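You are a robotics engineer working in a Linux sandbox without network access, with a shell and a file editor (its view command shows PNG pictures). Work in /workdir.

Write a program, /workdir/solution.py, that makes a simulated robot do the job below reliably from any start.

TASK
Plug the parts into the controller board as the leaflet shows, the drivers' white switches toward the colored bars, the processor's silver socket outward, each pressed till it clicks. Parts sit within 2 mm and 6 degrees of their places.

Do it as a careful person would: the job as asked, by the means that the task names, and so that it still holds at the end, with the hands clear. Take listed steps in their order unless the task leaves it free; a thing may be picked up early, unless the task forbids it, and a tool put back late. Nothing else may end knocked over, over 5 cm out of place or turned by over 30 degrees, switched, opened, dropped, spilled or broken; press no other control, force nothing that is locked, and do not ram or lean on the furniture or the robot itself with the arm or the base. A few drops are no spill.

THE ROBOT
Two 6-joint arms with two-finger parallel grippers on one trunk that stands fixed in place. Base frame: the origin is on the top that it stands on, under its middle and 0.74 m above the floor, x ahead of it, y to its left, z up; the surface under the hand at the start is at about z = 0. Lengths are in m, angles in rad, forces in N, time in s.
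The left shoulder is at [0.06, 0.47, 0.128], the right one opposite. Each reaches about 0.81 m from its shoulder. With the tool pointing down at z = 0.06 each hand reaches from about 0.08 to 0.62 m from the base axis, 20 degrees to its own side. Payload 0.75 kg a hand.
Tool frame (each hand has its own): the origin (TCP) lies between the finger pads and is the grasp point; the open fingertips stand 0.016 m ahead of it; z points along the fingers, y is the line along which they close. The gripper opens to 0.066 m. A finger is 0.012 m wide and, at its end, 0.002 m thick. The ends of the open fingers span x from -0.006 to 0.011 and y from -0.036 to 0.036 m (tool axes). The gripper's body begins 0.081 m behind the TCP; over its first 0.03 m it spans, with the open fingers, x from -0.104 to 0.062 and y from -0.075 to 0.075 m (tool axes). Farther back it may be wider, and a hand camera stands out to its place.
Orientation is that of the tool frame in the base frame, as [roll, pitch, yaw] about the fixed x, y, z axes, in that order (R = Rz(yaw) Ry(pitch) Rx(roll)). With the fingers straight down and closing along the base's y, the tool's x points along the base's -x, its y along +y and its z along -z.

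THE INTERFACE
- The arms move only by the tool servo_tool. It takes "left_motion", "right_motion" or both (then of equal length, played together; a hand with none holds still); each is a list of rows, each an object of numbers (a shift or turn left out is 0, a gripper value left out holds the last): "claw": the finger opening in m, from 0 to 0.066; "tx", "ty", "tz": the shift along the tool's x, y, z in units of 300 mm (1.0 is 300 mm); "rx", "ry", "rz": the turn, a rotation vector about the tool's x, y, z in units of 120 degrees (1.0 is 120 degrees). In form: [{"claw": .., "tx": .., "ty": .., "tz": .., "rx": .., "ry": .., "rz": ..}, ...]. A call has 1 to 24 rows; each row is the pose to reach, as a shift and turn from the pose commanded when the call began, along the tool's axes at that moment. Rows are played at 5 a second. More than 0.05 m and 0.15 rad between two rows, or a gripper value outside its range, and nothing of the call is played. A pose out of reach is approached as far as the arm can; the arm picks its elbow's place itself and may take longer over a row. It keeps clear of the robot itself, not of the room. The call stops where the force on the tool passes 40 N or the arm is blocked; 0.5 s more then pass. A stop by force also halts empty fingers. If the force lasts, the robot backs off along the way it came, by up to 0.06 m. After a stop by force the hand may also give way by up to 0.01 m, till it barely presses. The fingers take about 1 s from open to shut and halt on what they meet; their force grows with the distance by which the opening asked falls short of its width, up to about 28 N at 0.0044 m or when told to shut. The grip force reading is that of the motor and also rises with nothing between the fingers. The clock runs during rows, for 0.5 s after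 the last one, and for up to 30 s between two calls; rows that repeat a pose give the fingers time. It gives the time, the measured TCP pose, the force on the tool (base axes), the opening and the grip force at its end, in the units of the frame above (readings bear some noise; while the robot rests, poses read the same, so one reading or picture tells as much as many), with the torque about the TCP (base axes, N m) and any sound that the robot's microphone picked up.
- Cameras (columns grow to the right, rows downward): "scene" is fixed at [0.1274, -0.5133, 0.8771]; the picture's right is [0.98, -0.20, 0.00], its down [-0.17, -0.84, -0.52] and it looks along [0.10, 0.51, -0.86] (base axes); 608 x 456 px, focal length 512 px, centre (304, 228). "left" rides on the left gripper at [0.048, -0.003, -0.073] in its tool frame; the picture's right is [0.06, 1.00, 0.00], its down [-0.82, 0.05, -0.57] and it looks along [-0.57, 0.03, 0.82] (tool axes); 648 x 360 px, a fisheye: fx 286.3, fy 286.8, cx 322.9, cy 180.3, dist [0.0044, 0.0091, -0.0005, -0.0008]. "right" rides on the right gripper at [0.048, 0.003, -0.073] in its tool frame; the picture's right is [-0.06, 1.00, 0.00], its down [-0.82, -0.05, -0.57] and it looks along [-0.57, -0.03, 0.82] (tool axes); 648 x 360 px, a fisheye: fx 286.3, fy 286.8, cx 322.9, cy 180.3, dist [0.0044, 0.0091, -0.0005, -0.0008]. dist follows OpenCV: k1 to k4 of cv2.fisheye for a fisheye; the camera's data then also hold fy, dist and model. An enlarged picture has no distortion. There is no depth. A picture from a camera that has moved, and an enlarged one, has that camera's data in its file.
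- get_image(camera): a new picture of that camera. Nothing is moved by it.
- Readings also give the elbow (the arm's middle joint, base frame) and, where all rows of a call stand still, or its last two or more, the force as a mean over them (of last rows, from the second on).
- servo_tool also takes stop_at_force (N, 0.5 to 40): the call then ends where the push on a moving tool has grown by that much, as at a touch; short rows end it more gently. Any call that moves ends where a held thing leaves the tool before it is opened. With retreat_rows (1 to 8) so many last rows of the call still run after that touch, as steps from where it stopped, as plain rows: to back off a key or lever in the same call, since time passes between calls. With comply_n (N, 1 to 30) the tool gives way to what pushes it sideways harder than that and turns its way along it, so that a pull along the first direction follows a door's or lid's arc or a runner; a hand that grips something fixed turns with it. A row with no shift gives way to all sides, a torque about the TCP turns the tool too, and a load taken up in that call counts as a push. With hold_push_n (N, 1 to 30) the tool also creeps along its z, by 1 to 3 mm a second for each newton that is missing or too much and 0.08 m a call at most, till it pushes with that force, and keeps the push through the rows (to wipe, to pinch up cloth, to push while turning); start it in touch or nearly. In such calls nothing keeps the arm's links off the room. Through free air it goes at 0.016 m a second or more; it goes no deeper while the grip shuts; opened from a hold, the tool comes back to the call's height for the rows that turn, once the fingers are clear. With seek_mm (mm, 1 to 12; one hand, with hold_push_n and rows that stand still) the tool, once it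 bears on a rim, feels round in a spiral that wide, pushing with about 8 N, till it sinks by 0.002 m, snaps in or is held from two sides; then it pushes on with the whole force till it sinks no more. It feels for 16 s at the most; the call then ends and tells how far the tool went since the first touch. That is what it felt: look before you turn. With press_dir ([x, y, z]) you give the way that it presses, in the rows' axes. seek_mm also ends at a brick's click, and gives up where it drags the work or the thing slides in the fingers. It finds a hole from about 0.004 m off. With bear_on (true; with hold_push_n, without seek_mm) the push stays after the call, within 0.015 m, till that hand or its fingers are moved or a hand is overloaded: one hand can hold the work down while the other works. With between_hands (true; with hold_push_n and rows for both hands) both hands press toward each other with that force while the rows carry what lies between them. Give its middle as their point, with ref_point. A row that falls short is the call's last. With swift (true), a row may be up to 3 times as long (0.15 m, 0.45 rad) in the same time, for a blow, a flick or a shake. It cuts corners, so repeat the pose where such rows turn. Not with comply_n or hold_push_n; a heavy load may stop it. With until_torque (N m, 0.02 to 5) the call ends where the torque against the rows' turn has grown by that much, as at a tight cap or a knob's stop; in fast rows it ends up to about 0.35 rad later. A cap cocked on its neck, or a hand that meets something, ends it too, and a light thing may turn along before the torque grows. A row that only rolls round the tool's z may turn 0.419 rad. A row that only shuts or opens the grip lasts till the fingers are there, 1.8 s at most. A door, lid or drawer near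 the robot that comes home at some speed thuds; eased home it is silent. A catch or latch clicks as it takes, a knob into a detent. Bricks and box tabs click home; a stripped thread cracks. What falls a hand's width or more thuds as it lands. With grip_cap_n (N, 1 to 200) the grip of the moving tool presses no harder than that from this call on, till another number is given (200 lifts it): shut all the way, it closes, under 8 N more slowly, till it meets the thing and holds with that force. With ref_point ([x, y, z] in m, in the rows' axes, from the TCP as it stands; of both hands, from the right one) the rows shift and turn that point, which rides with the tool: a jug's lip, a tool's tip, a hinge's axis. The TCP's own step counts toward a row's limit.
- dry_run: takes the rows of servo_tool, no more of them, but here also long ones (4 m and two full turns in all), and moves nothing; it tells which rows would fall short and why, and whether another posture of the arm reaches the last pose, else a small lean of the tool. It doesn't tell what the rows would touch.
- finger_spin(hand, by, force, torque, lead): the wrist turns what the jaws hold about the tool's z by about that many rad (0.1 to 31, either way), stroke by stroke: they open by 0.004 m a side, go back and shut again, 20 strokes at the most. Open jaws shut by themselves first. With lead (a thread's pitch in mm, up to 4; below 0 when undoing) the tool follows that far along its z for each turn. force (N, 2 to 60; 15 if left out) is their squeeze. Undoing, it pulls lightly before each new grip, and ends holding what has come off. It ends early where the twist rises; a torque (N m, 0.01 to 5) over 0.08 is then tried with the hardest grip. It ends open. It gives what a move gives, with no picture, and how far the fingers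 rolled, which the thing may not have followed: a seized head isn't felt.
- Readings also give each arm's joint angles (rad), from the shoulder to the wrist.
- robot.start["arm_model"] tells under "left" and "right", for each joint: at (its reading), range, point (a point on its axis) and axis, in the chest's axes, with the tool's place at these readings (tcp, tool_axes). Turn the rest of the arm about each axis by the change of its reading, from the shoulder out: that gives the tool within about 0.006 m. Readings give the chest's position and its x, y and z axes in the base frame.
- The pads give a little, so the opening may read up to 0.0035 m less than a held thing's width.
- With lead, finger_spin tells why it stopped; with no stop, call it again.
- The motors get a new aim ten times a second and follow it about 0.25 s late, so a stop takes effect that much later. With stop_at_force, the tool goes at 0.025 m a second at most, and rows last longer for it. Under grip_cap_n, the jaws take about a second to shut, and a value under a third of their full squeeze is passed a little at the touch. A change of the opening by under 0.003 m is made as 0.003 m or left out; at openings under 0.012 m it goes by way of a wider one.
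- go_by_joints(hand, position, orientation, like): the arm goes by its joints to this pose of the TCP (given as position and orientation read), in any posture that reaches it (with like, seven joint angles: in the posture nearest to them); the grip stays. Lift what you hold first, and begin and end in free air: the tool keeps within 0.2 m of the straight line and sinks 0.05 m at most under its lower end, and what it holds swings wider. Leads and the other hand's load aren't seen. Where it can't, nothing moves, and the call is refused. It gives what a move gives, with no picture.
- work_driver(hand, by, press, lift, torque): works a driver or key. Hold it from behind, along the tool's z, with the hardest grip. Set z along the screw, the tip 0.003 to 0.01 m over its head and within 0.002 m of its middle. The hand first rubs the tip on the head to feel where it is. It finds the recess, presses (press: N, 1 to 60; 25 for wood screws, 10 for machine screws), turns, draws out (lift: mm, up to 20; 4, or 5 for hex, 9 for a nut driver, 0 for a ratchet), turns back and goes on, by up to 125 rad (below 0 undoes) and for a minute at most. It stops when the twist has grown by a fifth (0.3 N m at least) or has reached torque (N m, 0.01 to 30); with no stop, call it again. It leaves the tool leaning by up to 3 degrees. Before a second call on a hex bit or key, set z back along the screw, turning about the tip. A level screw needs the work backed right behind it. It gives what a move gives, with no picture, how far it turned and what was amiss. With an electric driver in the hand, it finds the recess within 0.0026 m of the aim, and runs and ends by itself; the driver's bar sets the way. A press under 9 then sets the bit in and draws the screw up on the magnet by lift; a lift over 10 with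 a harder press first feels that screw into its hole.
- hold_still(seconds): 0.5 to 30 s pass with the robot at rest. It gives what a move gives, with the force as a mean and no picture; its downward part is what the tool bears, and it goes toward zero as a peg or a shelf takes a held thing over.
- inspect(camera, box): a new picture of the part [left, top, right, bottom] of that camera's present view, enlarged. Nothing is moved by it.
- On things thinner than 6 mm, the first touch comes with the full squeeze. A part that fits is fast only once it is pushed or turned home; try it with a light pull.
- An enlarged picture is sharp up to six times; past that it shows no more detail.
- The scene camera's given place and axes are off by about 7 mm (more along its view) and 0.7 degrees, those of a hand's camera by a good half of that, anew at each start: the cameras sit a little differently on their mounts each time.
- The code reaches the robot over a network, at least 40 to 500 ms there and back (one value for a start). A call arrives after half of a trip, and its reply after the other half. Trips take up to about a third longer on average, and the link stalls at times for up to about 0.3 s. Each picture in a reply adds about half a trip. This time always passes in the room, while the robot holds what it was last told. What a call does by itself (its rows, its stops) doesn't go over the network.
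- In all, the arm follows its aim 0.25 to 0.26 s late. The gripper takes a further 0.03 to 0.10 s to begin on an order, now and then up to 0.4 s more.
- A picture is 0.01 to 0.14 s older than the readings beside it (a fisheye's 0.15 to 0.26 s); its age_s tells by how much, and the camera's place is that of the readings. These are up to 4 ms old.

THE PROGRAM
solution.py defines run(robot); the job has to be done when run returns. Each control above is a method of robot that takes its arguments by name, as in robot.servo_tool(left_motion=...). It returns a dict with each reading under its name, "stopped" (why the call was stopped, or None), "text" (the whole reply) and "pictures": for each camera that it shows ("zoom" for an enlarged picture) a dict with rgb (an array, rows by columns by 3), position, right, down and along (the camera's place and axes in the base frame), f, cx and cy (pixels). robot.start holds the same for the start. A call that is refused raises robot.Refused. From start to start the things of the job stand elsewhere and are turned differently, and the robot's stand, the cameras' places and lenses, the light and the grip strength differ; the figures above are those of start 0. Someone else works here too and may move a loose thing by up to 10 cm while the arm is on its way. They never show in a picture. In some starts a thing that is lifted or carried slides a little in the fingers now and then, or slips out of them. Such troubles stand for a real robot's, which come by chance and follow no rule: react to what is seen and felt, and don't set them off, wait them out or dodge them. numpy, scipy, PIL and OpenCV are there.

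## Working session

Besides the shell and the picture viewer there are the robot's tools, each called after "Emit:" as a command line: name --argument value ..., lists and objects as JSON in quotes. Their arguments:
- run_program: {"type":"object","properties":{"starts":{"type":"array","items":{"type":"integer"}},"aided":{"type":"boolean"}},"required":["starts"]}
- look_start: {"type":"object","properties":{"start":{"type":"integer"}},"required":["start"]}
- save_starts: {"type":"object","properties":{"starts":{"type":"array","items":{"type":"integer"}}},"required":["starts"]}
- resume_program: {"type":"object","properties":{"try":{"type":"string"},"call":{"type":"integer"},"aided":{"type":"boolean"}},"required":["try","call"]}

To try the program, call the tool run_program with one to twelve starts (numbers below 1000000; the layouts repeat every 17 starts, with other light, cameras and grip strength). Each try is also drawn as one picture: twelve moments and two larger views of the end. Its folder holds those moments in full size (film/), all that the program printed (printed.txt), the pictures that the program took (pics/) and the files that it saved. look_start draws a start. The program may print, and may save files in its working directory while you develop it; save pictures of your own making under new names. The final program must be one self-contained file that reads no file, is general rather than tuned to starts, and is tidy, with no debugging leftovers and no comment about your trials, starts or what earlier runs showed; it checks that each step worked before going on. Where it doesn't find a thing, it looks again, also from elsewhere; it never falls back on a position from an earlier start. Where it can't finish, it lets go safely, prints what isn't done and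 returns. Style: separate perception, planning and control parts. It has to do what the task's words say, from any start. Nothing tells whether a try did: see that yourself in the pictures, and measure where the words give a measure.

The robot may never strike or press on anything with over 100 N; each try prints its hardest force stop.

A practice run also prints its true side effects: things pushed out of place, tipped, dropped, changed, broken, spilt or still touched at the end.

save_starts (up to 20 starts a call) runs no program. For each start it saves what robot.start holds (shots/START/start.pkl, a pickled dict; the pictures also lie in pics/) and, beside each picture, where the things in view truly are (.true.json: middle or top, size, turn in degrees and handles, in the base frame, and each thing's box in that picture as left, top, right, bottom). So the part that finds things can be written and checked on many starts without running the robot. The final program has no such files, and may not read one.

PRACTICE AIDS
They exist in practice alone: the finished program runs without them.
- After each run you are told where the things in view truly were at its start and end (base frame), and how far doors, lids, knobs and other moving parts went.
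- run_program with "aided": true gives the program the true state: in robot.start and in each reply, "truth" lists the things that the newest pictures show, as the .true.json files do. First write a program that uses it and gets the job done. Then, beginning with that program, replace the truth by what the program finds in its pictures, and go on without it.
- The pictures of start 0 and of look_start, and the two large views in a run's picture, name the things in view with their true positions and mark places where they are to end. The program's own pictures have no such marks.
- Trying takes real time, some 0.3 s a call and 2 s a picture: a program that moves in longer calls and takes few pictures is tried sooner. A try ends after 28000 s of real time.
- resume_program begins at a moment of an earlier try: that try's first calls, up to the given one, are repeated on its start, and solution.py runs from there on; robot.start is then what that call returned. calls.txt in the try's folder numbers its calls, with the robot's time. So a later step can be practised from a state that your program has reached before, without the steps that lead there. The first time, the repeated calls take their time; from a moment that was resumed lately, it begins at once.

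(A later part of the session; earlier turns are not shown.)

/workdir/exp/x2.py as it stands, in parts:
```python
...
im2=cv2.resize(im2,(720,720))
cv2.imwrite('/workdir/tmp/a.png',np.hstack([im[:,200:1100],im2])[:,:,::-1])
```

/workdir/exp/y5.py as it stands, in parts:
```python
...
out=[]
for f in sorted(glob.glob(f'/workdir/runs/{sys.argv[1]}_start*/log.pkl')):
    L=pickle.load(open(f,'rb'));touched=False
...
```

Emit:
run_program --starts '[1000,1001,1002,1003,1004,1005,1006,1007,1008,1009,1010,1011]' --aided false

```text
start 1000: the program ran to its end; ended at 1011 s after 487 calls; force stops 0; side effects: none; picture: runs/033_start1000/film.png
truly, at the start (base frame, m): blue stepper driver middle [0.471, 0.045, 0.014], turned -107.0 degrees; green terminal block middle [0.373, -0.321, 0.011], turned -33.0 degrees; blue stepper driver middle [0.493, 0.313, 0.014], turned 130.0 degrees; green terminal block middle [0.327, -0.17, 0.011], turned -108.0 degrees; blue stepper driver middle [0.324, 0.289, 0.014], turned -57.0 degrees; green terminal block middle [0.506, -0.218, 0.011], turned -54.0 degrees; gold stepper driver middle [0.22, 0.174, 0.011], turned 6.0 degrees; green terminal block middle [0.128, 0.059, 0.011], turned 161.0 degrees; gold stepper driver middle [0.086, 0.194, 0.011], turned -75.0 degrees; green terminal block middle [0.463, -0.184, 0.011], turned -23.0 degrees; gold stepper driver middle [0.309, 0.37, 0.011], turned -163.0 degrees; green terminal block middle [0.406, -0.236, 0.011], turned 0.0 degrees; red processor module middle [0.405, 0.31, 0.012], turned -49.0 degrees; black relay middle [0.084, 0.072, 0.018], turned 0.0 degrees; red fuse middle [0.263, -0.094, 0.004], turned 80.0 degrees; yellow fuse middle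 [0.354, -0.234, 0.002], turned -147.0 degrees
truly, at the end (base frame, m): blue stepper driver middle [0.343, 0.081, 0.029], turned -90.0 degrees; green terminal block middle [0.393, 0.039, 0.025], turned -90.0 degrees; blue stepper driver middle [0.343, 0.165, 0.028], turned -90.0 degrees; green terminal block middle [0.393, -0.003, 0.025], turned 90.0 degrees; blue stepper driver middle [0.343, 0.123, 0.029], turned -90.0 degrees; green terminal block middle [0.393, 0.123, 0.025], turned 90.0 degrees; gold stepper driver middle [0.343, 0.039, 0.026], turned -90.0 degrees; green terminal block middle [0.393, 0.165, 0.025], turned -90.0 degrees; gold stepper driver middle [0.343, -0.003, 0.026], turned -90.0 degrees; green terminal block middle [0.393, 0.081, 0.025], turned 90.0 degrees; gold stepper driver middle [0.343, -0.045, 0.026], turned -89.0 degrees; green terminal block middle [0.393, -0.045, 0.025], turned -90.0 degrees; red processor module middle [0.287, 0.14, 0.027], turned -90.0 degrees; black relay middle [0.287, -0.04, 0.032], turned -90.0 degrees; red fuse middle [0.287, 0.06, 0.024], turned 90.0 degrees; yellow fuse middle [0.287, 0.016, 0.024], turned 90.0 degrees
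All parts are plugged in and have clicked.

start 1001: the program ran to its end; ended at 1094 s after 520 calls; force stops 0; side effects: none; picture: runs/033_start1001/film.png
truly, at the start (base frame, m): blue stepper driver middle [0.467, 0.036, 0.014], turned 47.0 degrees; green terminal block middle [0.235, -0.028, 0.011], turned -85.0 degrees; blue stepper driver middle [0.398, 0.335, 0.014], turned -15.0 degrees; green terminal block middle [0.447, -0.011, 0.011], turned -89.0 degrees; blue stepper driver middle [0.398, 0.481, 0.014], turned 159.0 degrees; green terminal block middle [0.38, -0.132, 0.011], turned -93.0 degrees; gold stepper driver middle [0.472, 0.11, 0.011], turned -143.0 degrees; green terminal block middle [0.529, -0.251, 0.011], turned -176.0 degrees; gold stepper driver middle [0.415, 0.275, 0.011], turned 150.0 degrees; green terminal block middle [0.131, -0.056, 0.011], turned -171.0 degrees; gold stepper driver middle [0.192, 0.374, 0.011], turned -158.0 degrees; green terminal block middle [0.213, -0.186, 0.011], turned 19.0 degrees; red processor module middle [0.108, 0.057, 0.012], turned 150.0 degrees; black relay middle [0.362, -0.263, 0.018], turned 35.0 degrees; red fuse middle [0.305, 0.218, 0.003], turned -125.0 degrees; yellow fuse middle [0.182, 0.142, 0.002], turned -10.0 degrees
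truly, at the end (base frame, m): blue stepper driver middle [0.343, 0.081, 0.028], turned -90.0 degrees; green terminal block middle [0.393, 0.165, 0.025], turned 90.0 degrees; blue stepper driver middle [0.343, 0.165, 0.028], turned -90.0 degrees; green terminal block middle [0.393, 0.123, 0.025], turned -90.0 degrees; blue stepper driver middle [0.343, 0.123, 0.028], turned -90.0 degrees; green terminal block middle [0.393, -0.003, 0.025], turned 90.0 degrees; gold stepper driver middle [0.343, -0.003, 0.026], turned -90.0 degrees; green terminal block middle [0.393, 0.081, 0.025], turned -90.0 degrees; gold stepper driver middle [0.343, 0.039, 0.026], turned -90.0 degrees; green terminal block middle [0.393, -0.045, 0.025], turned 90.0 degrees; gold stepper driver middle [0.343, -0.045, 0.026], turned -90.0 degrees; green terminal block middle [0.393, 0.039, 0.025], turned -90.0 degrees; red processor module middle [0.287, 0.14, 0.027], turned -90.0 degrees; black relay middle [0.287, -0.04, 0.032], turned 90.0 degrees; red fuse middle [0.287, 0.06, 0.024], turned 90.0 degrees; yellow fuse middle [0.287, 0.016, 0.024], turned -89.0 degrees
All parts are plugged in and have clicked.

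start 1002: the program ran to its end; ended at 1227 s after 517 calls; force stops 0; side effects: none; picture: runs/033_start1002/film.png
truly, at the start (base frame, m): blue stepper driver middle [0.147, 0.101, 0.014], turned 122.0 degrees; green terminal block middle [0.329, -0.165, 0.011], turned 78.0 degrees; blue stepper driver middle [0.243, 0.319, 0.014], turned -179.0 degrees; green terminal block middle [0.255, -0.197, 0.011], turned 94.0 degrees; blue stepper driver middle [0.433, 0.342, 0.014], turned 18.0 degrees; green terminal block middle [0.255, -0.16, 0.011], turned -90.0 degrees; gold stepper driver middle [0.322, 0.29, 0.011], turned -160.0 degrees; green terminal block middle [0.472, 0.095, 0.011], turned -129.0 degrees; gold stepper driver middle [0.139, 0.211, 0.011], turned 85.0 degrees; green terminal block middle [0.24, -0.259, 0.011], turned -51.0 degrees; gold stepper driver middle [0.465, -0.016, 0.011], turned -14.0 degrees; green terminal block middle [0.237, -0.03, 0.011], turned 91.0 degrees; red processor module middle [0.094, 0.021, 0.012], turned -97.0 degrees; black relay middle [0.214, 0.171, 0.018], turned -31.0 degrees; red fuse middle [0.493, -0.227, 0.002], turned 167.0 degrees; yellow fuse middle [0.471, -0.129, 0.002], turned -151.0 degrees
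truly, at the end (base frame, m): blue stepper driver middle [0.343, 0.123, 0.028], turned -90.0 degrees; green terminal block middle [0.393, -0.045, 0.025], turned -90.0 degrees; blue stepper driver middle [0.343, 0.081, 0.028], turned -90.0 degrees; green terminal block middle [0.393, 0.039, 0.025], turned -90.0 degrees; blue stepper driver middle [0.343, 0.165, 0.028], turned -90.0 degrees; green terminal block middle [0.393, -0.003, 0.025], turned 90.0 degrees; gold stepper driver middle [0.343, 0.039, 0.026], turned -90.0 degrees; green terminal block middle [0.393, 0.123, 0.025], turned -90.0 degrees; gold stepper driver middle [0.343, -0.003, 0.026], turned -90.0 degrees; green terminal block middle [0.393, 0.081, 0.025], turned 90.0 degrees; gold stepper driver middle [0.343, -0.045, 0.026], turned -90.0 degrees; green terminal block middle [0.393, 0.165, 0.025], turned 90.0 degrees; red processor module middle [0.287, 0.14, 0.027], turned -90.0 degrees; black relay middle [0.287, -0.04, 0.032], turned -90.0 degrees; red fuse middle [0.287, 0.06, 0.025], turned 90.0 degrees; yellow fuse middle [0.287, 0.016, 0.024], turned 90.0 degrees
All parts are plugged in and have clicked.

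start 1003: the program ran to its end; ended at 1222 s after 538 calls; force stops 0; side effects: none; picture: runs/033_start1003/film.png
truly, at the start (base frame, m): blue stepper driver middle [0.177, 0.037, 0.014], turned -37.0 degrees; green terminal block middle [0.13, -0.011, 0.011], turned 89.0 degrees; blue stepper driver middle [0.312, 0.229, 0.014], turned 87.0 degrees; green terminal block middle [0.482, -0.233, 0.011], turned -138.0 degrees; blue stepper driver middle [0.23, 0.151, 0.014], turned -18.0 degrees; green terminal block middle [0.151, -0.248, 0.011], turned 167.0 degrees; gold stepper driver middle [0.425, 0.333, 0.011], turned 132.0 degrees; green terminal block middle [0.534, -0.211, 0.011], turned -41.0 degrees; gold stepper driver middle [0.118, 0.126, 0.011], turned -174.0 degrees; green terminal block middle [0.531, -0.007, 0.011], turned -9.0 degrees; gold stepper driver middle [0.52, 0.06, 0.011], turned 157.0 degrees; green terminal block middle [0.292, -0.286, 0.011], turned 90.0 degrees; red processor module middle [0.108, -0.1, 0.012], turned 87.0 degrees; black relay middle [0.472, -0.281, 0.018], turned -96.0 degrees; red fuse middle [0.408, 0.165, 0.002], turned 14.0 degrees; yellow fuse middle [0.505, -0.129, 0.002], turned 49.0 degrees
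truly, at the end (base frame, m): blue stepper driver middle [0.393, 0.065, 0.029], turned -90.0 degrees; green terminal block middle [0.443, -0.145, 0.025], turned -90.0 degrees; blue stepper driver middle [0.393, -0.019, 0.028], turned -90.0 degrees; green terminal block middle [0.443, -0.103, 0.025], turned 90.0 degrees; blue stepper driver middle [0.393, 0.023, 0.029], turned -90.0 degrees; green terminal block middle [0.443, -0.019, 0.025], turned 90.0 degrees; gold stepper driver middle [0.393, -0.145, 0.027], turned -90.0 degrees; green terminal block middle [0.443, 0.023, 0.025], turned 90.0 degrees; gold stepper driver middle [0.393, -0.103, 0.026], turned -90.0 degrees; green terminal block middle [0.443, 0.065, 0.025], turned -90.0 degrees; gold stepper driver middle [0.393, -0.061, 0.026], turned -90.0 degrees; green terminal block middle [0.443, -0.061, 0.025], turned -90.0 degrees; red processor module middle [0.337, 0.04, 0.027], turned -90.0 degrees; black relay middle [0.337, -0.14, 0.032], turned 90.0 degrees; red fuse middle [0.337, -0.04, 0.024], turned 89.0 degrees; yellow fuse middle [0.337, -0.084, 0.024], turned 90.0 degrees
All parts are plugged in and have clicked.

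start 1004: the program ran to its end; ended at 1113 s after 527 calls; force stops 0; side effects: none; picture: runs/033_start1004/film.png
truly, at the start (base frame, m): blue stepper driver middle [0.552, 0.285, 0.014], turned 62.0 degrees; green terminal block middle [0.138, -0.176, 0.011], turned -37.0 degrees; blue stepper driver middle [0.217, 0.282, 0.014], turned 104.0 degrees; green terminal block middle [0.504, -0.119, 0.011], turned -42.0 degrees; blue stepper driver middle [0.412, 0.183, 0.014], turned 7.0 degrees; green terminal block middle [0.245, -0.012, 0.011], turned 111.0 degrees; gold stepper driver middle [0.36, 0.201, 0.011], turned 76.0 degrees; green terminal block middle [0.272, -0.295, 0.011], turned -102.0 degrees; gold stepper driver middle [0.255, 0.139, 0.011], turned 83.0 degrees; green terminal block middle [0.344, -0.334, 0.011], turned -117.0 degrees; gold stepper driver middle [0.125, 0.07, 0.011], turned 153.0 degrees; green terminal block middle [0.357, -0.239, 0.011], turned -170.0 degrees; red processor module middle [0.263, 0.049, 0.012], turned 13.0 degrees; black relay middle [0.258, -0.201, 0.018], turned 66.0 degrees; red fuse middle [0.566, -0.293, 0.002], turned 31.0 degrees; yellow fuse middle [0.117, -0.107, 0.002], turned -142.0 degrees
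truly, at the end (base frame, m): blue stepper driver middle [0.393, -0.019, 0.028], turned -90.0 degrees; green terminal block middle [0.443, -0.061, 0.025], turned 90.0 degrees; blue stepper driver middle [0.393, 0.023, 0.028], turned -90.0 degrees; green terminal block middle [0.443, 0.023, 0.025], turned 90.0 degrees; blue stepper driver middle [0.393, 0.065, 0.029], turned -90.0 degrees; green terminal block middle [0.443, 0.065, 0.025], turned -90.0 degrees; gold stepper driver middle [0.393, -0.145, 0.026], turned -90.0 degrees; green terminal block middle [0.443, -0.019, 0.025], turned 90.0 degrees; gold stepper driver middle [0.393, -0.061, 0.026], turned -90.0 degrees; green terminal block middle [0.443, -0.103, 0.025], turned 90.0 degrees; gold stepper driver middle [0.393, -0.103, 0.026], turned -90.0 degrees; green terminal block middle [0.443, -0.145, 0.025], turned 90.0 degrees; red processor module middle [0.337, 0.04, 0.027], turned -90.0 degrees; black relay middle [0.337, -0.14, 0.033], turned 90.0 degrees; red fuse middle [0.337, -0.04, 0.024], turned 90.0 degrees; yellow fuse middle [0.337, -0.084, 0.024], turned 90.0 degrees
Trying again: the yellow fuse was not gripped.
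All parts are plugged in and have clicked.

start 1005: the program ran to its end; ended at 1098 s after 470 calls; force stops 0; side effects: none; picture: runs/033_start1005/film.png
truly, at the start (base frame, m): blue stepper driver middle [0.475, 0.295, 0.014], turned -124.0 degrees; green terminal block middle [0.364, -0.186, 0.011], turned -124.0 degrees; blue stepper driver middle [0.545, 0.357, 0.014], turned -21.0 degrees; green terminal block middle [0.46, -0.085, 0.011], turned -120.0 degrees; blue stepper driver middle [0.098, 0.064, 0.014], turned -60.0 degrees; green terminal block middle [0.149, -0.206, 0.011], turned -41.0 degrees; gold stepper driver middle [0.408, 0.279, 0.011], turned -66.0 degrees; green terminal block middle [0.357, -0.231, 0.011], turned 98.0 degrees; gold stepper driver middle [0.341, 0.314, 0.011], turned -29.0 degrees; green terminal block middle [0.57, -0.257, 0.011], turned 159.0 degrees; gold stepper driver middle [0.198, 0.108, 0.011], turned -103.0 degrees; green terminal block middle [0.526, -0.265, 0.011], turned -119.0 degrees; red processor module middle [0.169, 0.293, 0.012], turned 88.0 degrees; black relay middle [0.267, -0.23, 0.018], turned 171.0 degrees; red fuse middle [0.129, -0.038, 0.002], turned 102.0 degrees; yellow fuse middle [0.23, 0.227, 0.002], turned 54.0 degrees
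truly, at the end (base frame, m): blue stepper driver middle [0.343, 0.031, 0.028], turned -90.0 degrees; green terminal block middle [0.393, -0.095, 0.025], turned 90.0 degrees; blue stepper driver middle [0.343, 0.073, 0.029], turned -90.0 degrees; green terminal block middle [0.393, 0.073, 0.025], turned -90.0 degrees; blue stepper driver middle [0.343, 0.115, 0.029], turned -90.0 degrees; green terminal block middle [0.393, -0.011, 0.025], turned 90.0 degrees; gold stepper driver middle [0.343, -0.011, 0.026], turned -90.0 degrees; green terminal block middle [0.393, -0.053, 0.025], turned -90.0 degrees; gold stepper driver middle [0.343, -0.053, 0.026], turned -90.0 degrees; green terminal block middle [0.393, 0.115, 0.025], turned 90.0 degrees; gold stepper driver middle [0.343, -0.095, 0.027], turned -90.0 degrees; green terminal block middle [0.393, 0.031, 0.025], turned -90.0 degrees; red processor module middle [0.287, 0.09, 0.027], turned -90.0 degrees; black relay middle [0.287, -0.09, 0.032], turned -90.0 degrees; red fuse middle [0.287, 0.011, 0.024], turned 90.0 degrees; yellow fuse middle [0.287, -0.033, 0.024], turned 90.0 degrees
All parts are plugged in and have clicked.

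start 1006: the program ran to its end; ended at 1077 s after 521 calls; force stops 0; side effects: none; picture: runs/033_start1006/film.png
truly, at the start (base frame, m): blue stepper driver middle [0.245, 0.325, 0.014], turned 49.0 degrees; green terminal block middle [0.452, -0.217, 0.011], turned -72.0 degrees; blue stepper driver middle [0.217, 0.257, 0.014], turned 159.0 degrees; green terminal block middle [0.445, -0.111, 0.011], turned -170.0 degrees; blue stepper driver middle [0.416, 0.281, 0.014], turned -48.0 degrees; green terminal block middle [0.27, 0.13, 0.011], turned -78.0 degrees; gold stepper driver middle [0.196, 0.19, 0.011], turned -97.0 degrees; green terminal block middle [0.36, -0.154, 0.011], turned -179.0 degrees; gold stepper driver middle [0.318, 0.292, 0.011], turned -25.0 degrees; green terminal block middle [0.402, -0.259, 0.011], turned -142.0 degrees; gold stepper driver middle [0.475, 0.318, 0.011], turned 178.0 degrees; green terminal block middle [0.217, -0.122, 0.011], turned 65.0 degrees; red processor module middle [0.135, -0.042, 0.012], turned -161.0 degrees; black relay middle [0.302, -0.194, 0.018], turned -118.0 degrees; red fuse middle [0.27, -0.121, 0.002], turned -68.0 degrees; yellow fuse middle [0.169, 0.083, 0.002], turned 115.0 degrees
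truly, at the end (base frame, m): blue stepper driver middle [0.393, 0.081, 0.028], turned -90.0 degrees; green terminal block middle [0.443, 0.039, 0.025], turned -90.0 degrees; blue stepper driver middle [0.393, 0.123, 0.028], turned -90.0 degrees; green terminal block middle [0.443, 0.081, 0.025], turned -90.0 degrees; blue stepper driver middle [0.393, 0.165, 0.028], turned -90.0 degrees; green terminal block middle [0.443, 0.165, 0.025], turned 90.0 degrees; gold stepper driver middle [0.393, -0.045, 0.026], turned -91.0 degrees; green terminal block middle [0.443, 0.123, 0.025], turned -90.0 degrees; gold stepper driver middle [0.393, -0.003, 0.026], turned -90.0 degrees; green terminal block middle [0.443, -0.045, 0.025], turned 90.0 degrees; gold stepper driver middle [0.393, 0.039, 0.026], turned -90.0 degrees; green terminal block middle [0.443, -0.003, 0.025], turned -90.0 degrees; red processor module middle [0.337, 0.14, 0.027], turned -90.0 degrees; black relay middle [0.337, -0.04, 0.032], turned 90.0 degrees; red fuse middle [0.337, 0.06, 0.024], turned 90.0 degrees; yellow fuse middle [0.337, 0.016, 0.024], turned 90.0 degrees
All parts are plugged in and have clicked.

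start 1007: the program ran to its end; ended at 1246 s after 549 calls; force stops 1, the hardest at 40 N; side effects: none; picture: runs/033_start1007/film.png
truly, at the start (base frame, m): blue stepper driver middle [0.271, 0.252, 0.014], turned -106.0 degrees; green terminal block middle [0.434, -0.153, 0.011], turned -67.0 degrees; blue stepper driver middle [0.425, 0.279, 0.014], turned 131.0 degrees; green terminal block middle [0.188, -0.255, 0.011], turned -114.0 degrees; blue stepper driver middle [0.095, 0.18, 0.014], turned 47.0 degrees; green terminal block middle [0.089, -0.093, 0.011], turned -136.0 degrees; gold stepper driver middle [0.101, 0.1, 0.011], turned 120.0 degrees; green terminal block middle [0.083, -0.313, 0.011], turned 23.0 degrees; gold stepper driver middle [0.162, 0.126, 0.011], turned -110.0 degrees; green terminal block middle [0.253, -0.29, 0.011], turned 136.0 degrees; gold stepper driver middle [0.309, 0.378, 0.011], turned 178.0 degrees; green terminal block middle [0.344, -0.288, 0.011], turned -167.0 degrees; red processor module middle [0.343, 0.231, 0.012], turned -70.0 degrees; black relay middle [0.419, -0.087, 0.018], turned 6.0 degrees; red fuse middle [0.422, 0.043, 0.002], turned -124.0 degrees; yellow fuse middle [0.157, -0.133, 0.002], turned 63.0 degrees
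truly, at the end (base frame, m): blue stepper driver middle [0.293, 0.073, 0.028], turned -90.0 degrees; green terminal block middle [0.343, 0.073, 0.025], turned 90.0 degrees; blue stepper driver middle [0.293, 0.115, 0.029], turned -90.0 degrees; green terminal block middle [0.343, 0.031, 0.025], turned 90.0 degrees; blue stepper driver middle [0.293, 0.031, 0.028], turned -90.0 degrees; green terminal block middle [0.343, -0.095, 0.025], turned -90.0 degrees; gold stepper driver middle [0.293, -0.011, 0.026], turned -90.0 degrees; green terminal block middle [0.343, 0.115, 0.025], turned -89.0 degrees; gold stepper driver middle [0.293, -0.053, 0.026], turned -90.0 degrees; green terminal block middle [0.343, -0.011, 0.025], turned -90.0 degrees; gold stepper driver middle [0.293, -0.095, 0.026], turned -90.0 degrees; green terminal block middle [0.343, -0.053, 0.025], turned -90.0 degrees; red processor module middle [0.237, 0.09, 0.027], turned -90.0 degrees; black relay middle [0.237, -0.09, 0.032], turned -90.0 degrees; red fuse middle [0.237, 0.01, 0.024], turned -90.0 degrees; yellow fuse middle [0.237, -0.033, 0.024], turned -90.0 degrees
All parts are plugged in and have clicked.

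start 1008: the program ran to its end; ended at 1089 s after 507 calls; force stops 0; side effects: none; picture: runs/033_start1008/film.png
truly, at the start (base frame, m): blue stepper driver middle [0.507, -0.164, 0.014], turned 75.0 degrees; green terminal block middle [0.56, -0.366, 0.011], turned -123.0 degrees; blue stepper driver middle [0.384, 0.11, 0.014], turned -78.0 degrees; green terminal block middle [0.292, -0.32, 0.011], turned -56.0 degrees; blue stepper driver middle [0.521, 0.031, 0.014], turned 161.0 degrees; green terminal block middle [0.3, -0.494, 0.011], turned 30.0 degrees; gold stepper driver middle [0.256, 0.2, 0.011], turned -95.0 degrees; green terminal block middle [0.184, -0.334, 0.011], turned 106.0 degrees; gold stepper driver middle [0.246, 0.121, 0.011], turned 122.0 degrees; green terminal block middle [0.638, -0.362, 0.011], turned -67.0 degrees; gold stepper driver middle [0.089, 0.022, 0.011], turned 34.0 degrees; green terminal block middle [0.198, -0.208, 0.011], turned 66.0 degrees; red processor module middle [0.318, 0.123, 0.012], turned -16.0 degrees; black relay middle [0.207, 0.023, 0.018], turned -68.0 degrees; red fuse middle [0.242, -0.268, 0.002], turned 39.0 degrees; yellow fuse middle [0.493, -0.272, 0.002], turned 153.0 degrees
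truly, at the end (base frame, m): blue stepper driver middle [0.393, -0.069, 0.028], turned -90.0 degrees; green terminal block middle [0.443, -0.069, 0.025], turned -90.0 degrees; blue stepper driver middle [0.393, 0.015, 0.028], turned -90.0 degrees; green terminal block middle [0.443, -0.153, 0.025], turned -90.0 degrees; blue stepper driver middle [0.393, -0.027, 0.028], turned -90.0 degrees; green terminal block middle [0.443, -0.111, 0.025], turned -90.0 degrees; gold stepper driver middle [0.393, -0.153, 0.026], turned -90.0 degrees; green terminal block middle [0.443, -0.027, 0.025], turned -90.0 degrees; gold stepper driver middle [0.393, -0.195, 0.026], turned -90.0 degrees; green terminal block middle [0.443, 0.015, 0.025], turned -90.0 degrees; gold stepper driver middle [0.393, -0.111, 0.026], turned -90.0 degrees; green terminal block middle [0.443, -0.195, 0.025], turned -90.0 degrees; red processor module middle [0.337, -0.01, 0.027], turned -90.0 degrees; black relay middle [0.337, -0.19, 0.032], turned 90.0 degrees; red fuse middle [0.337, -0.09, 0.024], turned 90.0 degrees; yellow fuse middle [0.337, -0.134, 0.024], turned 90.0 degrees
All parts are plugged in and have clicked.

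start 1009: the program ran to its end; ended at 1158 s after 504 calls; force stops 0; side effects: none; picture: runs/033_start1009/film.png
truly, at the start (base frame, m): blue stepper driver middle [0.107, 0.132, 0.014], turned 103.0 degrees; green terminal block middle [0.096, -0.3, 0.011], turned -27.0 degrees; blue stepper driver middle [0.361, 0.236, 0.014], turned 86.0 degrees; green terminal block middle [0.38, -0.216, 0.011], turned -156.0 degrees; blue stepper driver middle [0.1, 0.026, 0.014], turned -145.0 degrees; green terminal block middle [0.238, -0.19, 0.011], turned 89.0 degrees; gold stepper driver middle [0.16, 0.209, 0.011], turned 171.0 degrees; green terminal block middle [0.477, 0.056, 0.011], turned 66.0 degrees; gold stepper driver middle [0.427, 0.213, 0.011], turned 20.0 degrees; green terminal block middle [0.089, -0.168, 0.011], turned -120.0 degrees; gold stepper driver middle [0.41, 0.365, 0.011], turned 147.0 degrees; green terminal block middle [0.138, -0.254, 0.011], turned 75.0 degrees; red processor module middle [0.273, 0.238, 0.012], turned 169.0 degrees; black relay middle [0.176, 0.078, 0.018], turned -113.0 degrees; red fuse middle [0.232, 0.196, 0.002], turned -78.0 degrees; yellow fuse middle [0.323, -0.197, 0.002], turned -106.0 degrees
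truly, at the end (base frame, m): blue stepper driver middle [0.343, 0.073, 0.029], turned -90.0 degrees; green terminal block middle [0.393, 0.073, 0.025], turned 90.0 degrees; blue stepper driver middle [0.343, 0.115, 0.028], turned -90.0 degrees; green terminal block middle [0.393, -0.095, 0.025], turned -90.0 degrees; blue stepper driver middle [0.343, 0.032, 0.029], turned -90.0 degrees; green terminal block middle [0.393, -0.053, 0.025], turned -90.0 degrees; gold stepper driver middle [0.343, -0.095, 0.026], turned -90.0 degrees; green terminal block middle [0.393, 0.115, 0.025], turned -90.0 degrees; gold stepper driver middle [0.343, -0.011, 0.026], turned -90.0 degrees; green terminal block middle [0.393, -0.011, 0.025], turned 90.0 degrees; gold stepper driver middle [0.343, -0.053, 0.026], turned -90.0 degrees; green terminal block middle [0.393, 0.031, 0.025], turned -90.0 degrees; red processor module middle [0.287, 0.09, 0.027], turned -90.0 degrees; black relay middle [0.287, -0.09, 0.032], turned 90.0 degrees; red fuse middle [0.287, 0.01, 0.024], turned 90.0 degrees; yellow fuse middle [0.287, -0.034, 0.024], turned 90.0 degrees
All parts are plugged in and have clicked.

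start 1010: the program ran to its end; ended at 1201 s after 523 calls; force stops 0; side effects: none; picture: runs/033_start1010/film.png
truly, at the start (base frame, m): blue stepper driver middle [0.409, 0.263, 0.014], turned 15.0 degrees; green terminal block middle [0.124, -0.081, 0.011], turned 51.0 degrees; blue stepper driver middle [0.176, 0.105, 0.014], turned 110.0 degrees; green terminal block middle [0.236, -0.134, 0.011], turned -108.0 degrees; blue stepper driver middle [0.102, 0.211, 0.014], turned -20.0 degrees; green terminal block middle [0.358, -0.171, 0.011], turned 71.0 degrees; gold stepper driver middle [0.484, 0.349, 0.011], turned -82.0 degrees; green terminal block middle [0.481, -0.02, 0.011], turned 84.0 degrees; gold stepper driver middle [0.397, 0.362, 0.011], turned -151.0 degrees; green terminal block middle [0.171, -0.127, 0.011], turned 149.0 degrees; gold stepper driver middle [0.18, 0.232, 0.011], turned -10.0 degrees; green terminal block middle [0.482, -0.144, 0.011], turned 16.0 degrees; red processor module middle [0.289, 0.296, 0.012], turned 87.0 degrees; black relay middle [0.308, -0.193, 0.018], turned 8.0 degrees; red fuse middle [0.486, 0.102, 0.002], turned -97.0 degrees; yellow fuse middle [0.444, 0.075, 0.002], turned -1.0 degrees
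truly, at the end (base frame, m): blue stepper driver middle [0.343, 0.123, 0.029], turned -90.0 degrees; green terminal block middle [0.393, 0.165, 0.025], turned -90.0 degrees; blue stepper driver middle [0.343, 0.165, 0.029], turned -90.0 degrees; green terminal block middle [0.393, -0.003, 0.025], turned 90.0 degrees; blue stepper driver middle [0.343, 0.081, 0.028], turned -90.0 degrees; green terminal block middle [0.393, -0.045, 0.025], turned -90.0 degrees; gold stepper driver middle [0.343, -0.045, 0.026], turned -90.0 degrees; green terminal block middle [0.393, 0.123, 0.025], turned -90.0 degrees; gold stepper driver middle [0.343, 0.039, 0.026], turned -90.0 degrees; green terminal block middle [0.393, 0.039, 0.025], turned -90.0 degrees; gold stepper driver middle [0.343, -0.003, 0.026], turned -90.0 degrees; green terminal block middle [0.393, 0.081, 0.025], turned 90.0 degrees; red processor module middle [0.287, 0.14, 0.027], turned -90.0 degrees; black relay middle [0.287, -0.04, 0.032], turned 90.0 degrees; red fuse middle [0.287, 0.06, 0.024], turned 90.0 degrees; yellow fuse middle [0.287, 0.016, 0.024], turned -90.0 degrees
Trying again: the yellow fuse slipped out of the fingers.
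All parts are plugged in and have clicked.

start 1011: the program ran to its end; ended at 1106 s after 528 calls; force stops 0; side effects: none; picture: runs/033_start1011/film.png
truly, at the start (base frame, m): blue stepper driver middle [0.529, 0.114, 0.014], turned -171.0 degrees; green terminal block middle [0.373, -0.352, 0.011], turned 37.0 degrees; blue stepper driver middle [0.29, 0.271, 0.014], turned -139.0 degrees; green terminal block middle [0.635, -0.285, 0.011], turned -11.0 degrees; blue stepper driver middle [0.195, 0.357, 0.014], turned 159.0 degrees; green terminal block middle [0.25, -0.258, 0.011], turned -171.0 degrees; gold stepper driver middle [0.482, 0.288, 0.011], turned -2.0 degrees; green terminal block middle [0.34, -0.214, 0.011], turned -87.0 degrees; gold stepper driver middle [0.267, 0.191, 0.011], turned -35.0 degrees; green terminal block middle [0.266, 0.1, 0.011], turned -130.0 degrees; gold stepper driver middle [0.326, 0.207, 0.011], turned -114.0 degrees; green terminal block middle [0.491, -0.182, 0.011], turned -106.0 degrees; red processor module middle [0.394, 0.316, 0.012], turned -54.0 degrees; black relay middle [0.47, -0.253, 0.018], turned -65.0 degrees; red fuse middle [0.429, -0.181, 0.002], turned 137.0 degrees; yellow fuse middle [0.248, -0.146, 0.002], turned 120.0 degrees
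truly, at the end (base frame, m): blue stepper driver middle [0.393, 0.031, 0.029], turned -90.0 degrees; green terminal block middle [0.443, -0.053, 0.025], turned -90.0 degrees; blue stepper driver middle [0.393, 0.115, 0.028], turned -90.0 degrees; green terminal block middle [0.443, 0.073, 0.025], turned -90.0 degrees; blue stepper driver middle [0.393, 0.073, 0.028], turned -90.0 degrees; green terminal block middle [0.443, -0.011, 0.025], turned 90.0 degrees; gold stepper driver middle [0.393, -0.011, 0.026], turned -90.0 degrees; green terminal block middle [0.443, -0.095, 0.025], turned 90.0 degrees; gold stepper driver middle [0.393, -0.053, 0.027], turned -90.0 degrees; green terminal block middle [0.443, 0.115, 0.025], turned 90.0 degrees; gold stepper driver middle [0.393, -0.095, 0.026], turned -90.0 degrees; green terminal block middle [0.443, 0.031, 0.025], turned -90.0 degrees; red processor module middle [0.337, 0.09, 0.027], turned -90.0 degrees; black relay middle [0.338, -0.09, 0.032], turned 90.0 degrees; red fuse middle [0.337, 0.01, 0.024], turned 90.0 degrees; yellow fuse middle [0.337, -0.034, 0.024], turned 90.0 degrees
All parts are plugged in and have clicked.
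```

View /workdir/runs/033_start1010/film.png

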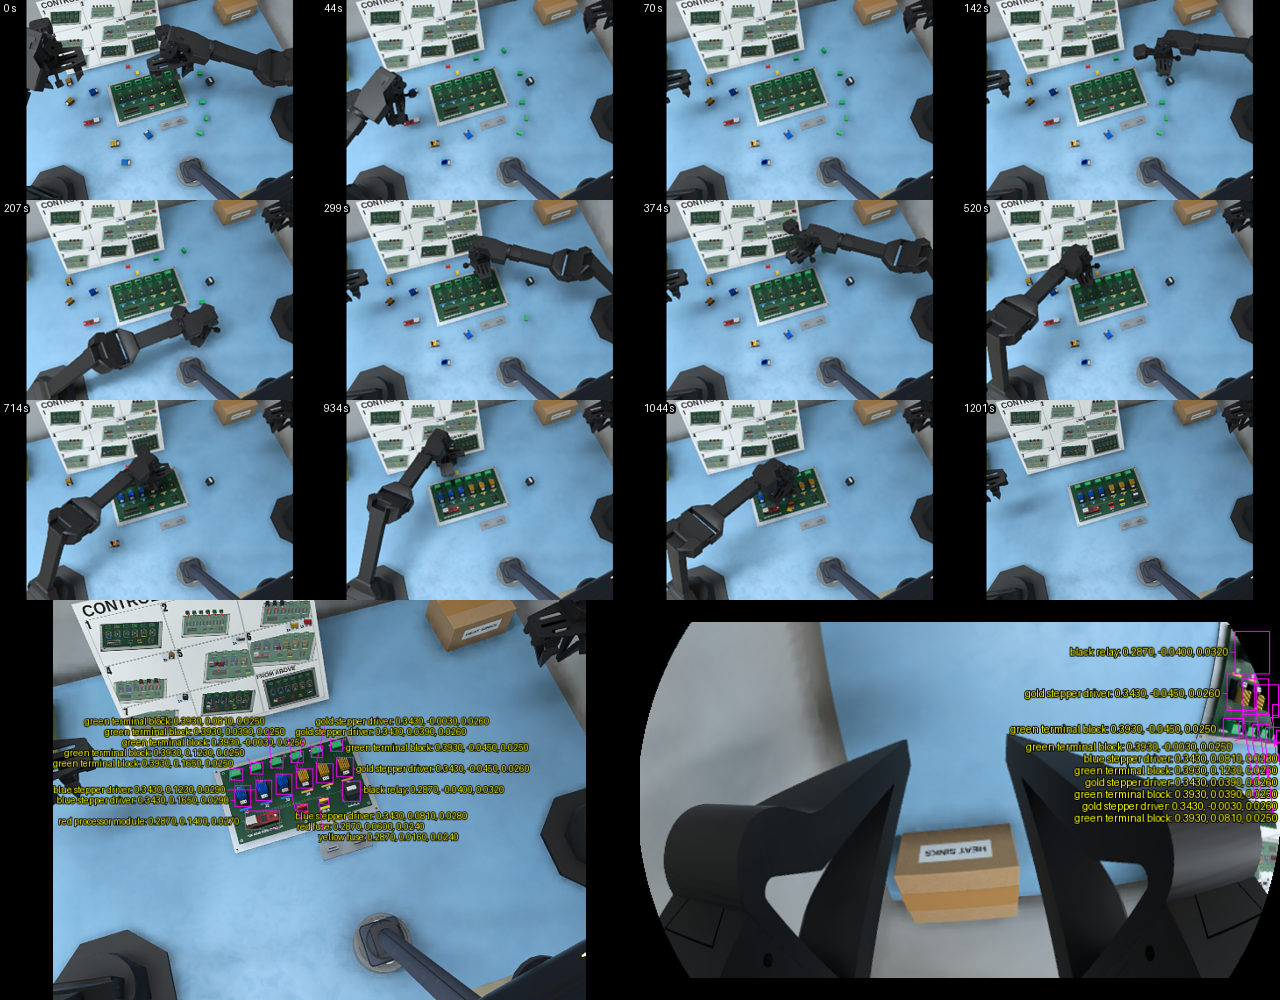

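```bash
cd /workdir && ls runs/033_start1010 runs/033_start1010/film && head -c 600 runs/033_start1010/calls.txt; grep -n -i "stop" runs/033_start1007/calls.txt | head; df -h /workdir | tail -1
```

```text
runs/033_start1010:
calls.txt
film
film.png
pics
printed.txt
solution.py

runs/033_start1010/film:
00_0s.png
01_44s.png
02_70s.png
03_142s.png
04_207s.png
05_299s.png
06_374s.png
07_520s.png
08_714s.png
09_934s.png
10_1044s.png
11_1201s.png
1 3.7 s go_by_joints
2 5.8 s servo_tool
3 6.1 s get_image
4 8.6 s servo_tool
5 8.9 s get_image
6 11.4 s servo_tool
7 11.6 s get_image
8 18.6 s go_by_joints
9 21.6 s servo_tool
10 21.9 s get_image
11 24.4 s servo_tool
12 24.6 s get_image
13 27.1 s servo_tool
14 27.4 s get_image
15 36.5 s servo_tool
16 36.8 s inspect
17 41.2 s servo_tool
18 41.5 s inspect
19 44.1 s servo_tool
20 44.3 s inspect
21 48.7 s servo_tool
22 49.0 s inspect
23 51.5 s servo_tool
24 51.8 s inspect
25 54.5 s servo_tool
26 54.8 s inspect
27 58.8 s servo_tool
28 59.1 s inspect
29 64.9 s servo_tool
30 66.1 s servo_tool
31 66.3/dev/vda        252G   14G   69G  17% /
```

```bash
cd /workdir && rm -f tmp/a.png && cat > /tmp/endm.py <<'E'
import sys,glob,cv2,numpy as np
tiles=[]
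for d in sorted(glob.glob(f'/workdir/runs/{sys.argv[1]}_start*')):
    f=sorted(glob.glob(d+'/film/*.png'))[-1]
    im=cv2.imread(f); b,g,r=[im[...,k].astype(int) for k in range(3)]
    m=np.uint8((g>r+15)&(g>b+8)&(g<130))
    m=cv2.morphologyEx(m,cv2.MORPH_CLOSE,np.ones((9,9),np.uint8))
    n,l,s,c=cv2.connectedComponentsWithStats(m); k=1+s[1:,4].argmax()
    x,y=c[k].astype(int); w=int(im.shape[1]*0.16)
    im=cv2.copyMakeBorder(im,w,w,w,w,cv2.BORDER_CONSTANT)
    t=cv2.resize(im[y+w-int(w*.72):y+w+int(w*.72),x:x+2*w],(480,346),interpolation=cv2.INTER_CUBIC)
    cv2.putText(t,d.split('start')[-1],(5,20),0,0.7,(0,0,255),2); tiles.append(t)
while len(tiles)%3: tiles.append(tiles[0]*0)
cv2.imwrite('/workdir/tmp/a.png',np.vstack([np.hstack(tiles[i:i+3]) for i in range(0,len(tiles),3)]))
E
python /tmp/endm.py 033
```

```text
(no output)
```

View /workdir/tmp/a.png

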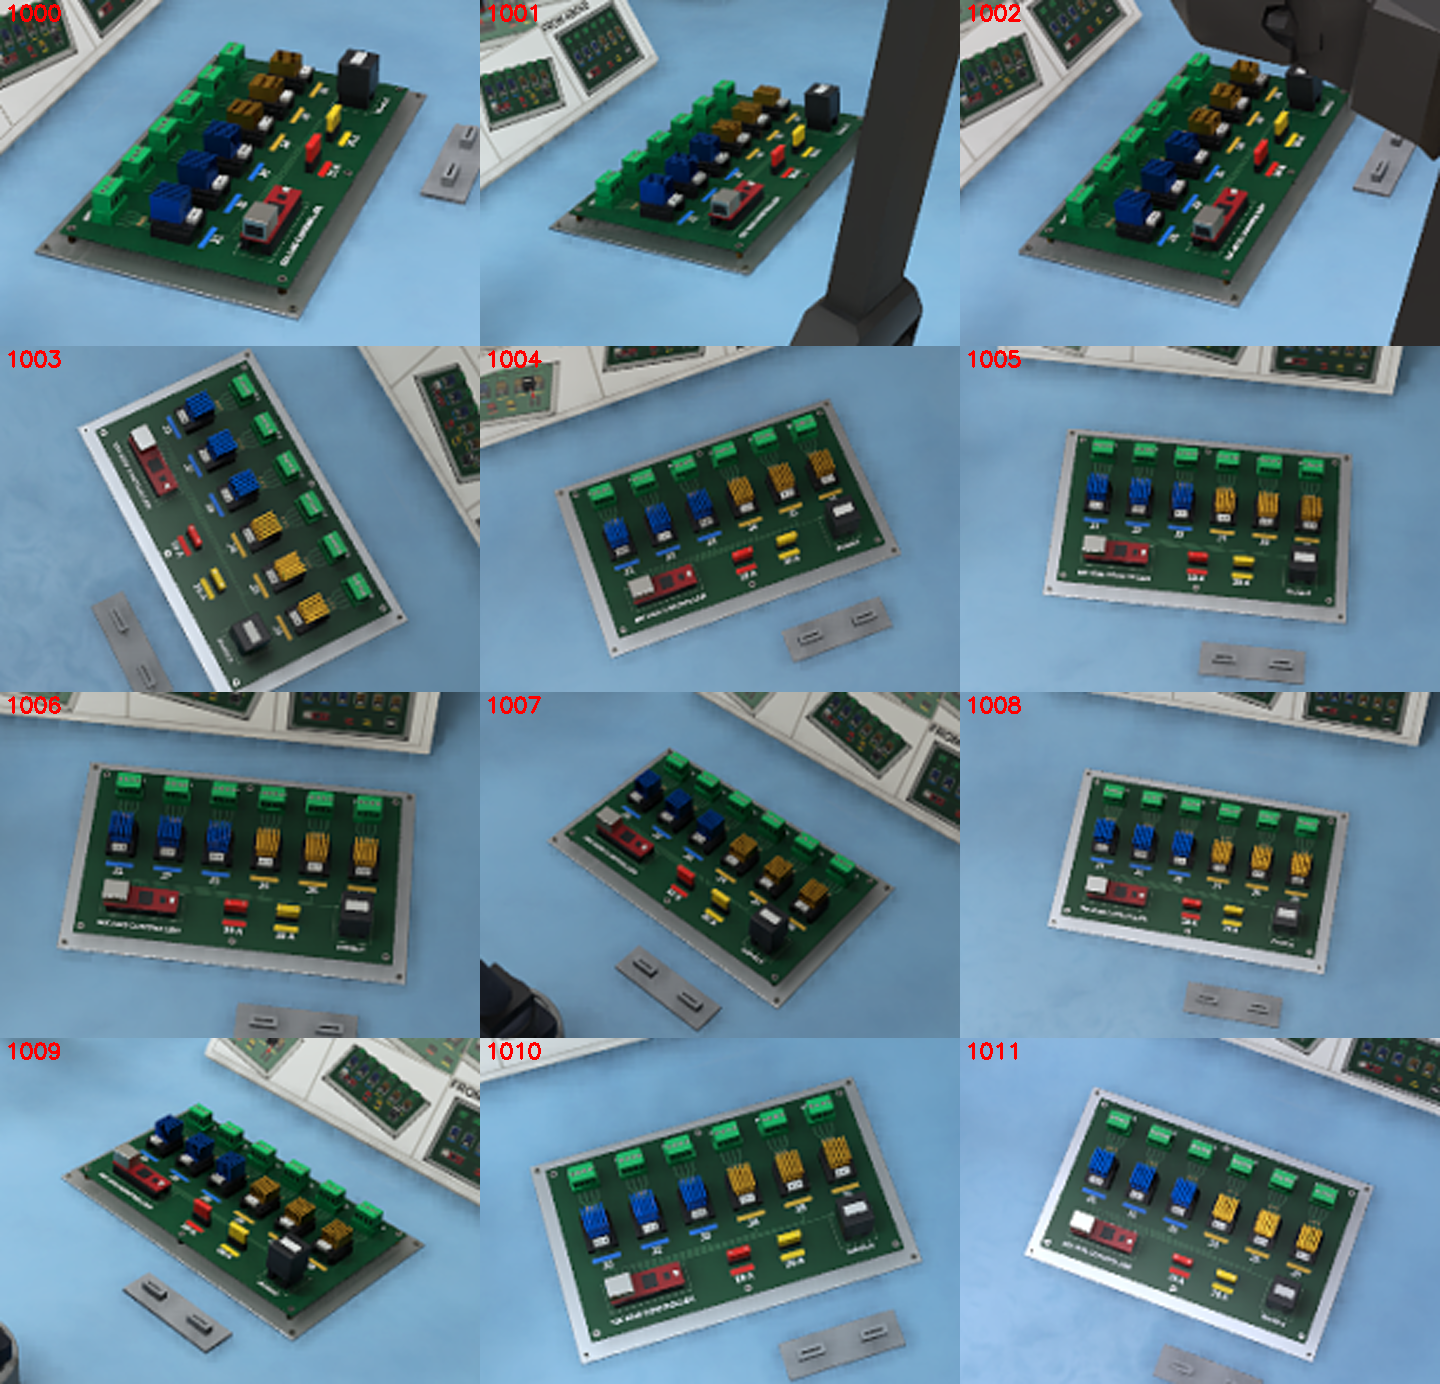

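```bash
cd /workdir; ls exp | tr '\n' ' '; cat exp/y7.py | head -50
```

```text
base.py cb.py cp.py d1.py d2.py d3.py d4.py d5.py d6.py d7.py d8.py drag.py drop.py e1.py e10.py e11.py e2.py e3.py e4.py e5.py e6.py e7.py e8.py e9.py ed.py fg.py fg2.py fg3.py fr.py gc.py hf.py hf2.py hf3.py ik1.py ins.py jt.py ke.py kin.py lab.py lg.py lib.py main.py notes.py pl.py pm.py pp.py r1.py rec.py replay.py sv.py sv2.py t7.py tc.py tk.py tow.py tq.py tr.py v1.py v2.py v3.py v4.py v5.py v6.py v7.py v8.py v9.py w1.py w10.py w11.py w12.py w13.py w14.py w15.py w16.py w17.py w18.py w19.py w2.py w3.py w4.py w5.py w6.py w7.py w8.py w9.py x1.py x10.py x2.py x3.py x4.py x5.py x6.py x7.py x8.py x9.py y1.py y2.py y3.py y4.py y5.py y6.py y7.py y8.py y9.py # parts dropped on the board: is there a plan?
from w18 import *
import collections
rng=np.random.default_rng(int(sys.argv[1]));C=collections.Counter();N=collections.Counter();T=[];bad=[]
for k in map(int,sys.argv[2].split(',')):
  for step,slots in enumerate(LEAFLET_STEPS):
    sc=scene_of(k,step);base=[p for p in sc.loose if not any(s.kind is p.kind for s in slots)];done=dict(sc.placed)
    for t in range(int(sys.argv[3])*len(slots)):
        slot=slots[rng.integers(len(slots))];kind=slot.kind
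        sc.placed=dict(done);sc.placed.update({s:s.seat() for s in slots if s is not slot and rng.random()<0.5})
        xy=np.array([slot.x,slot.y])+rng.normal(0,35,2);xy=np.clip(xy,(-128,-73),(128,73))
        rest=kind.rests[rng.integers(len(kind.rests))] if rng.random()<0.7 else kind.usual_rest
        placed=pose(0.05*Z,about_z(rng.uniform(0,6.28)))@rest;placed=shifted(placed,(apply(sc.board,np.r_[xy,0]*MM)-apply(placed,kind.shape.middle))*(1,1,0))
        for _ in range(2): placed=settled(kind.shape,placed,sc.floor)
        p=Part(kind,placed);sc.loose=base+[p];mid=apply(inverse(sc.board),p.middle);t0=time.time();H=HeightMap(sc,p)
        free=sum(bool(H.opening_for(p.pose@g.tool,g.width)) for g in grips_for(p.kind) if tilt_of(p.pose@g.tool,-1)<62*DEG)
        first=Planner(sc).next_move([slot]);r=chain_of(sc,[slot],p);N[kind.name]+=1
        C[kind.name]+=isinstance(r[-1],str)
        if isinstance(r[-1],str) or first.grip not in grips_for(kind): print(k,kind.name,fm(mid*1e3,0),"up",fm(placed[2,:3],2),"free",free,r,first and (round(first.grip.width*1e3,1),fm(apply(first.grip.tool,FINGERTIP)*1e3,0),round(tilt_of(placed@first.grip.tool,-1)/DEG)),"%.0fs"%(time.time()-t0),flush=True)
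print({k:(C[k],N[k]) for k in N})
```

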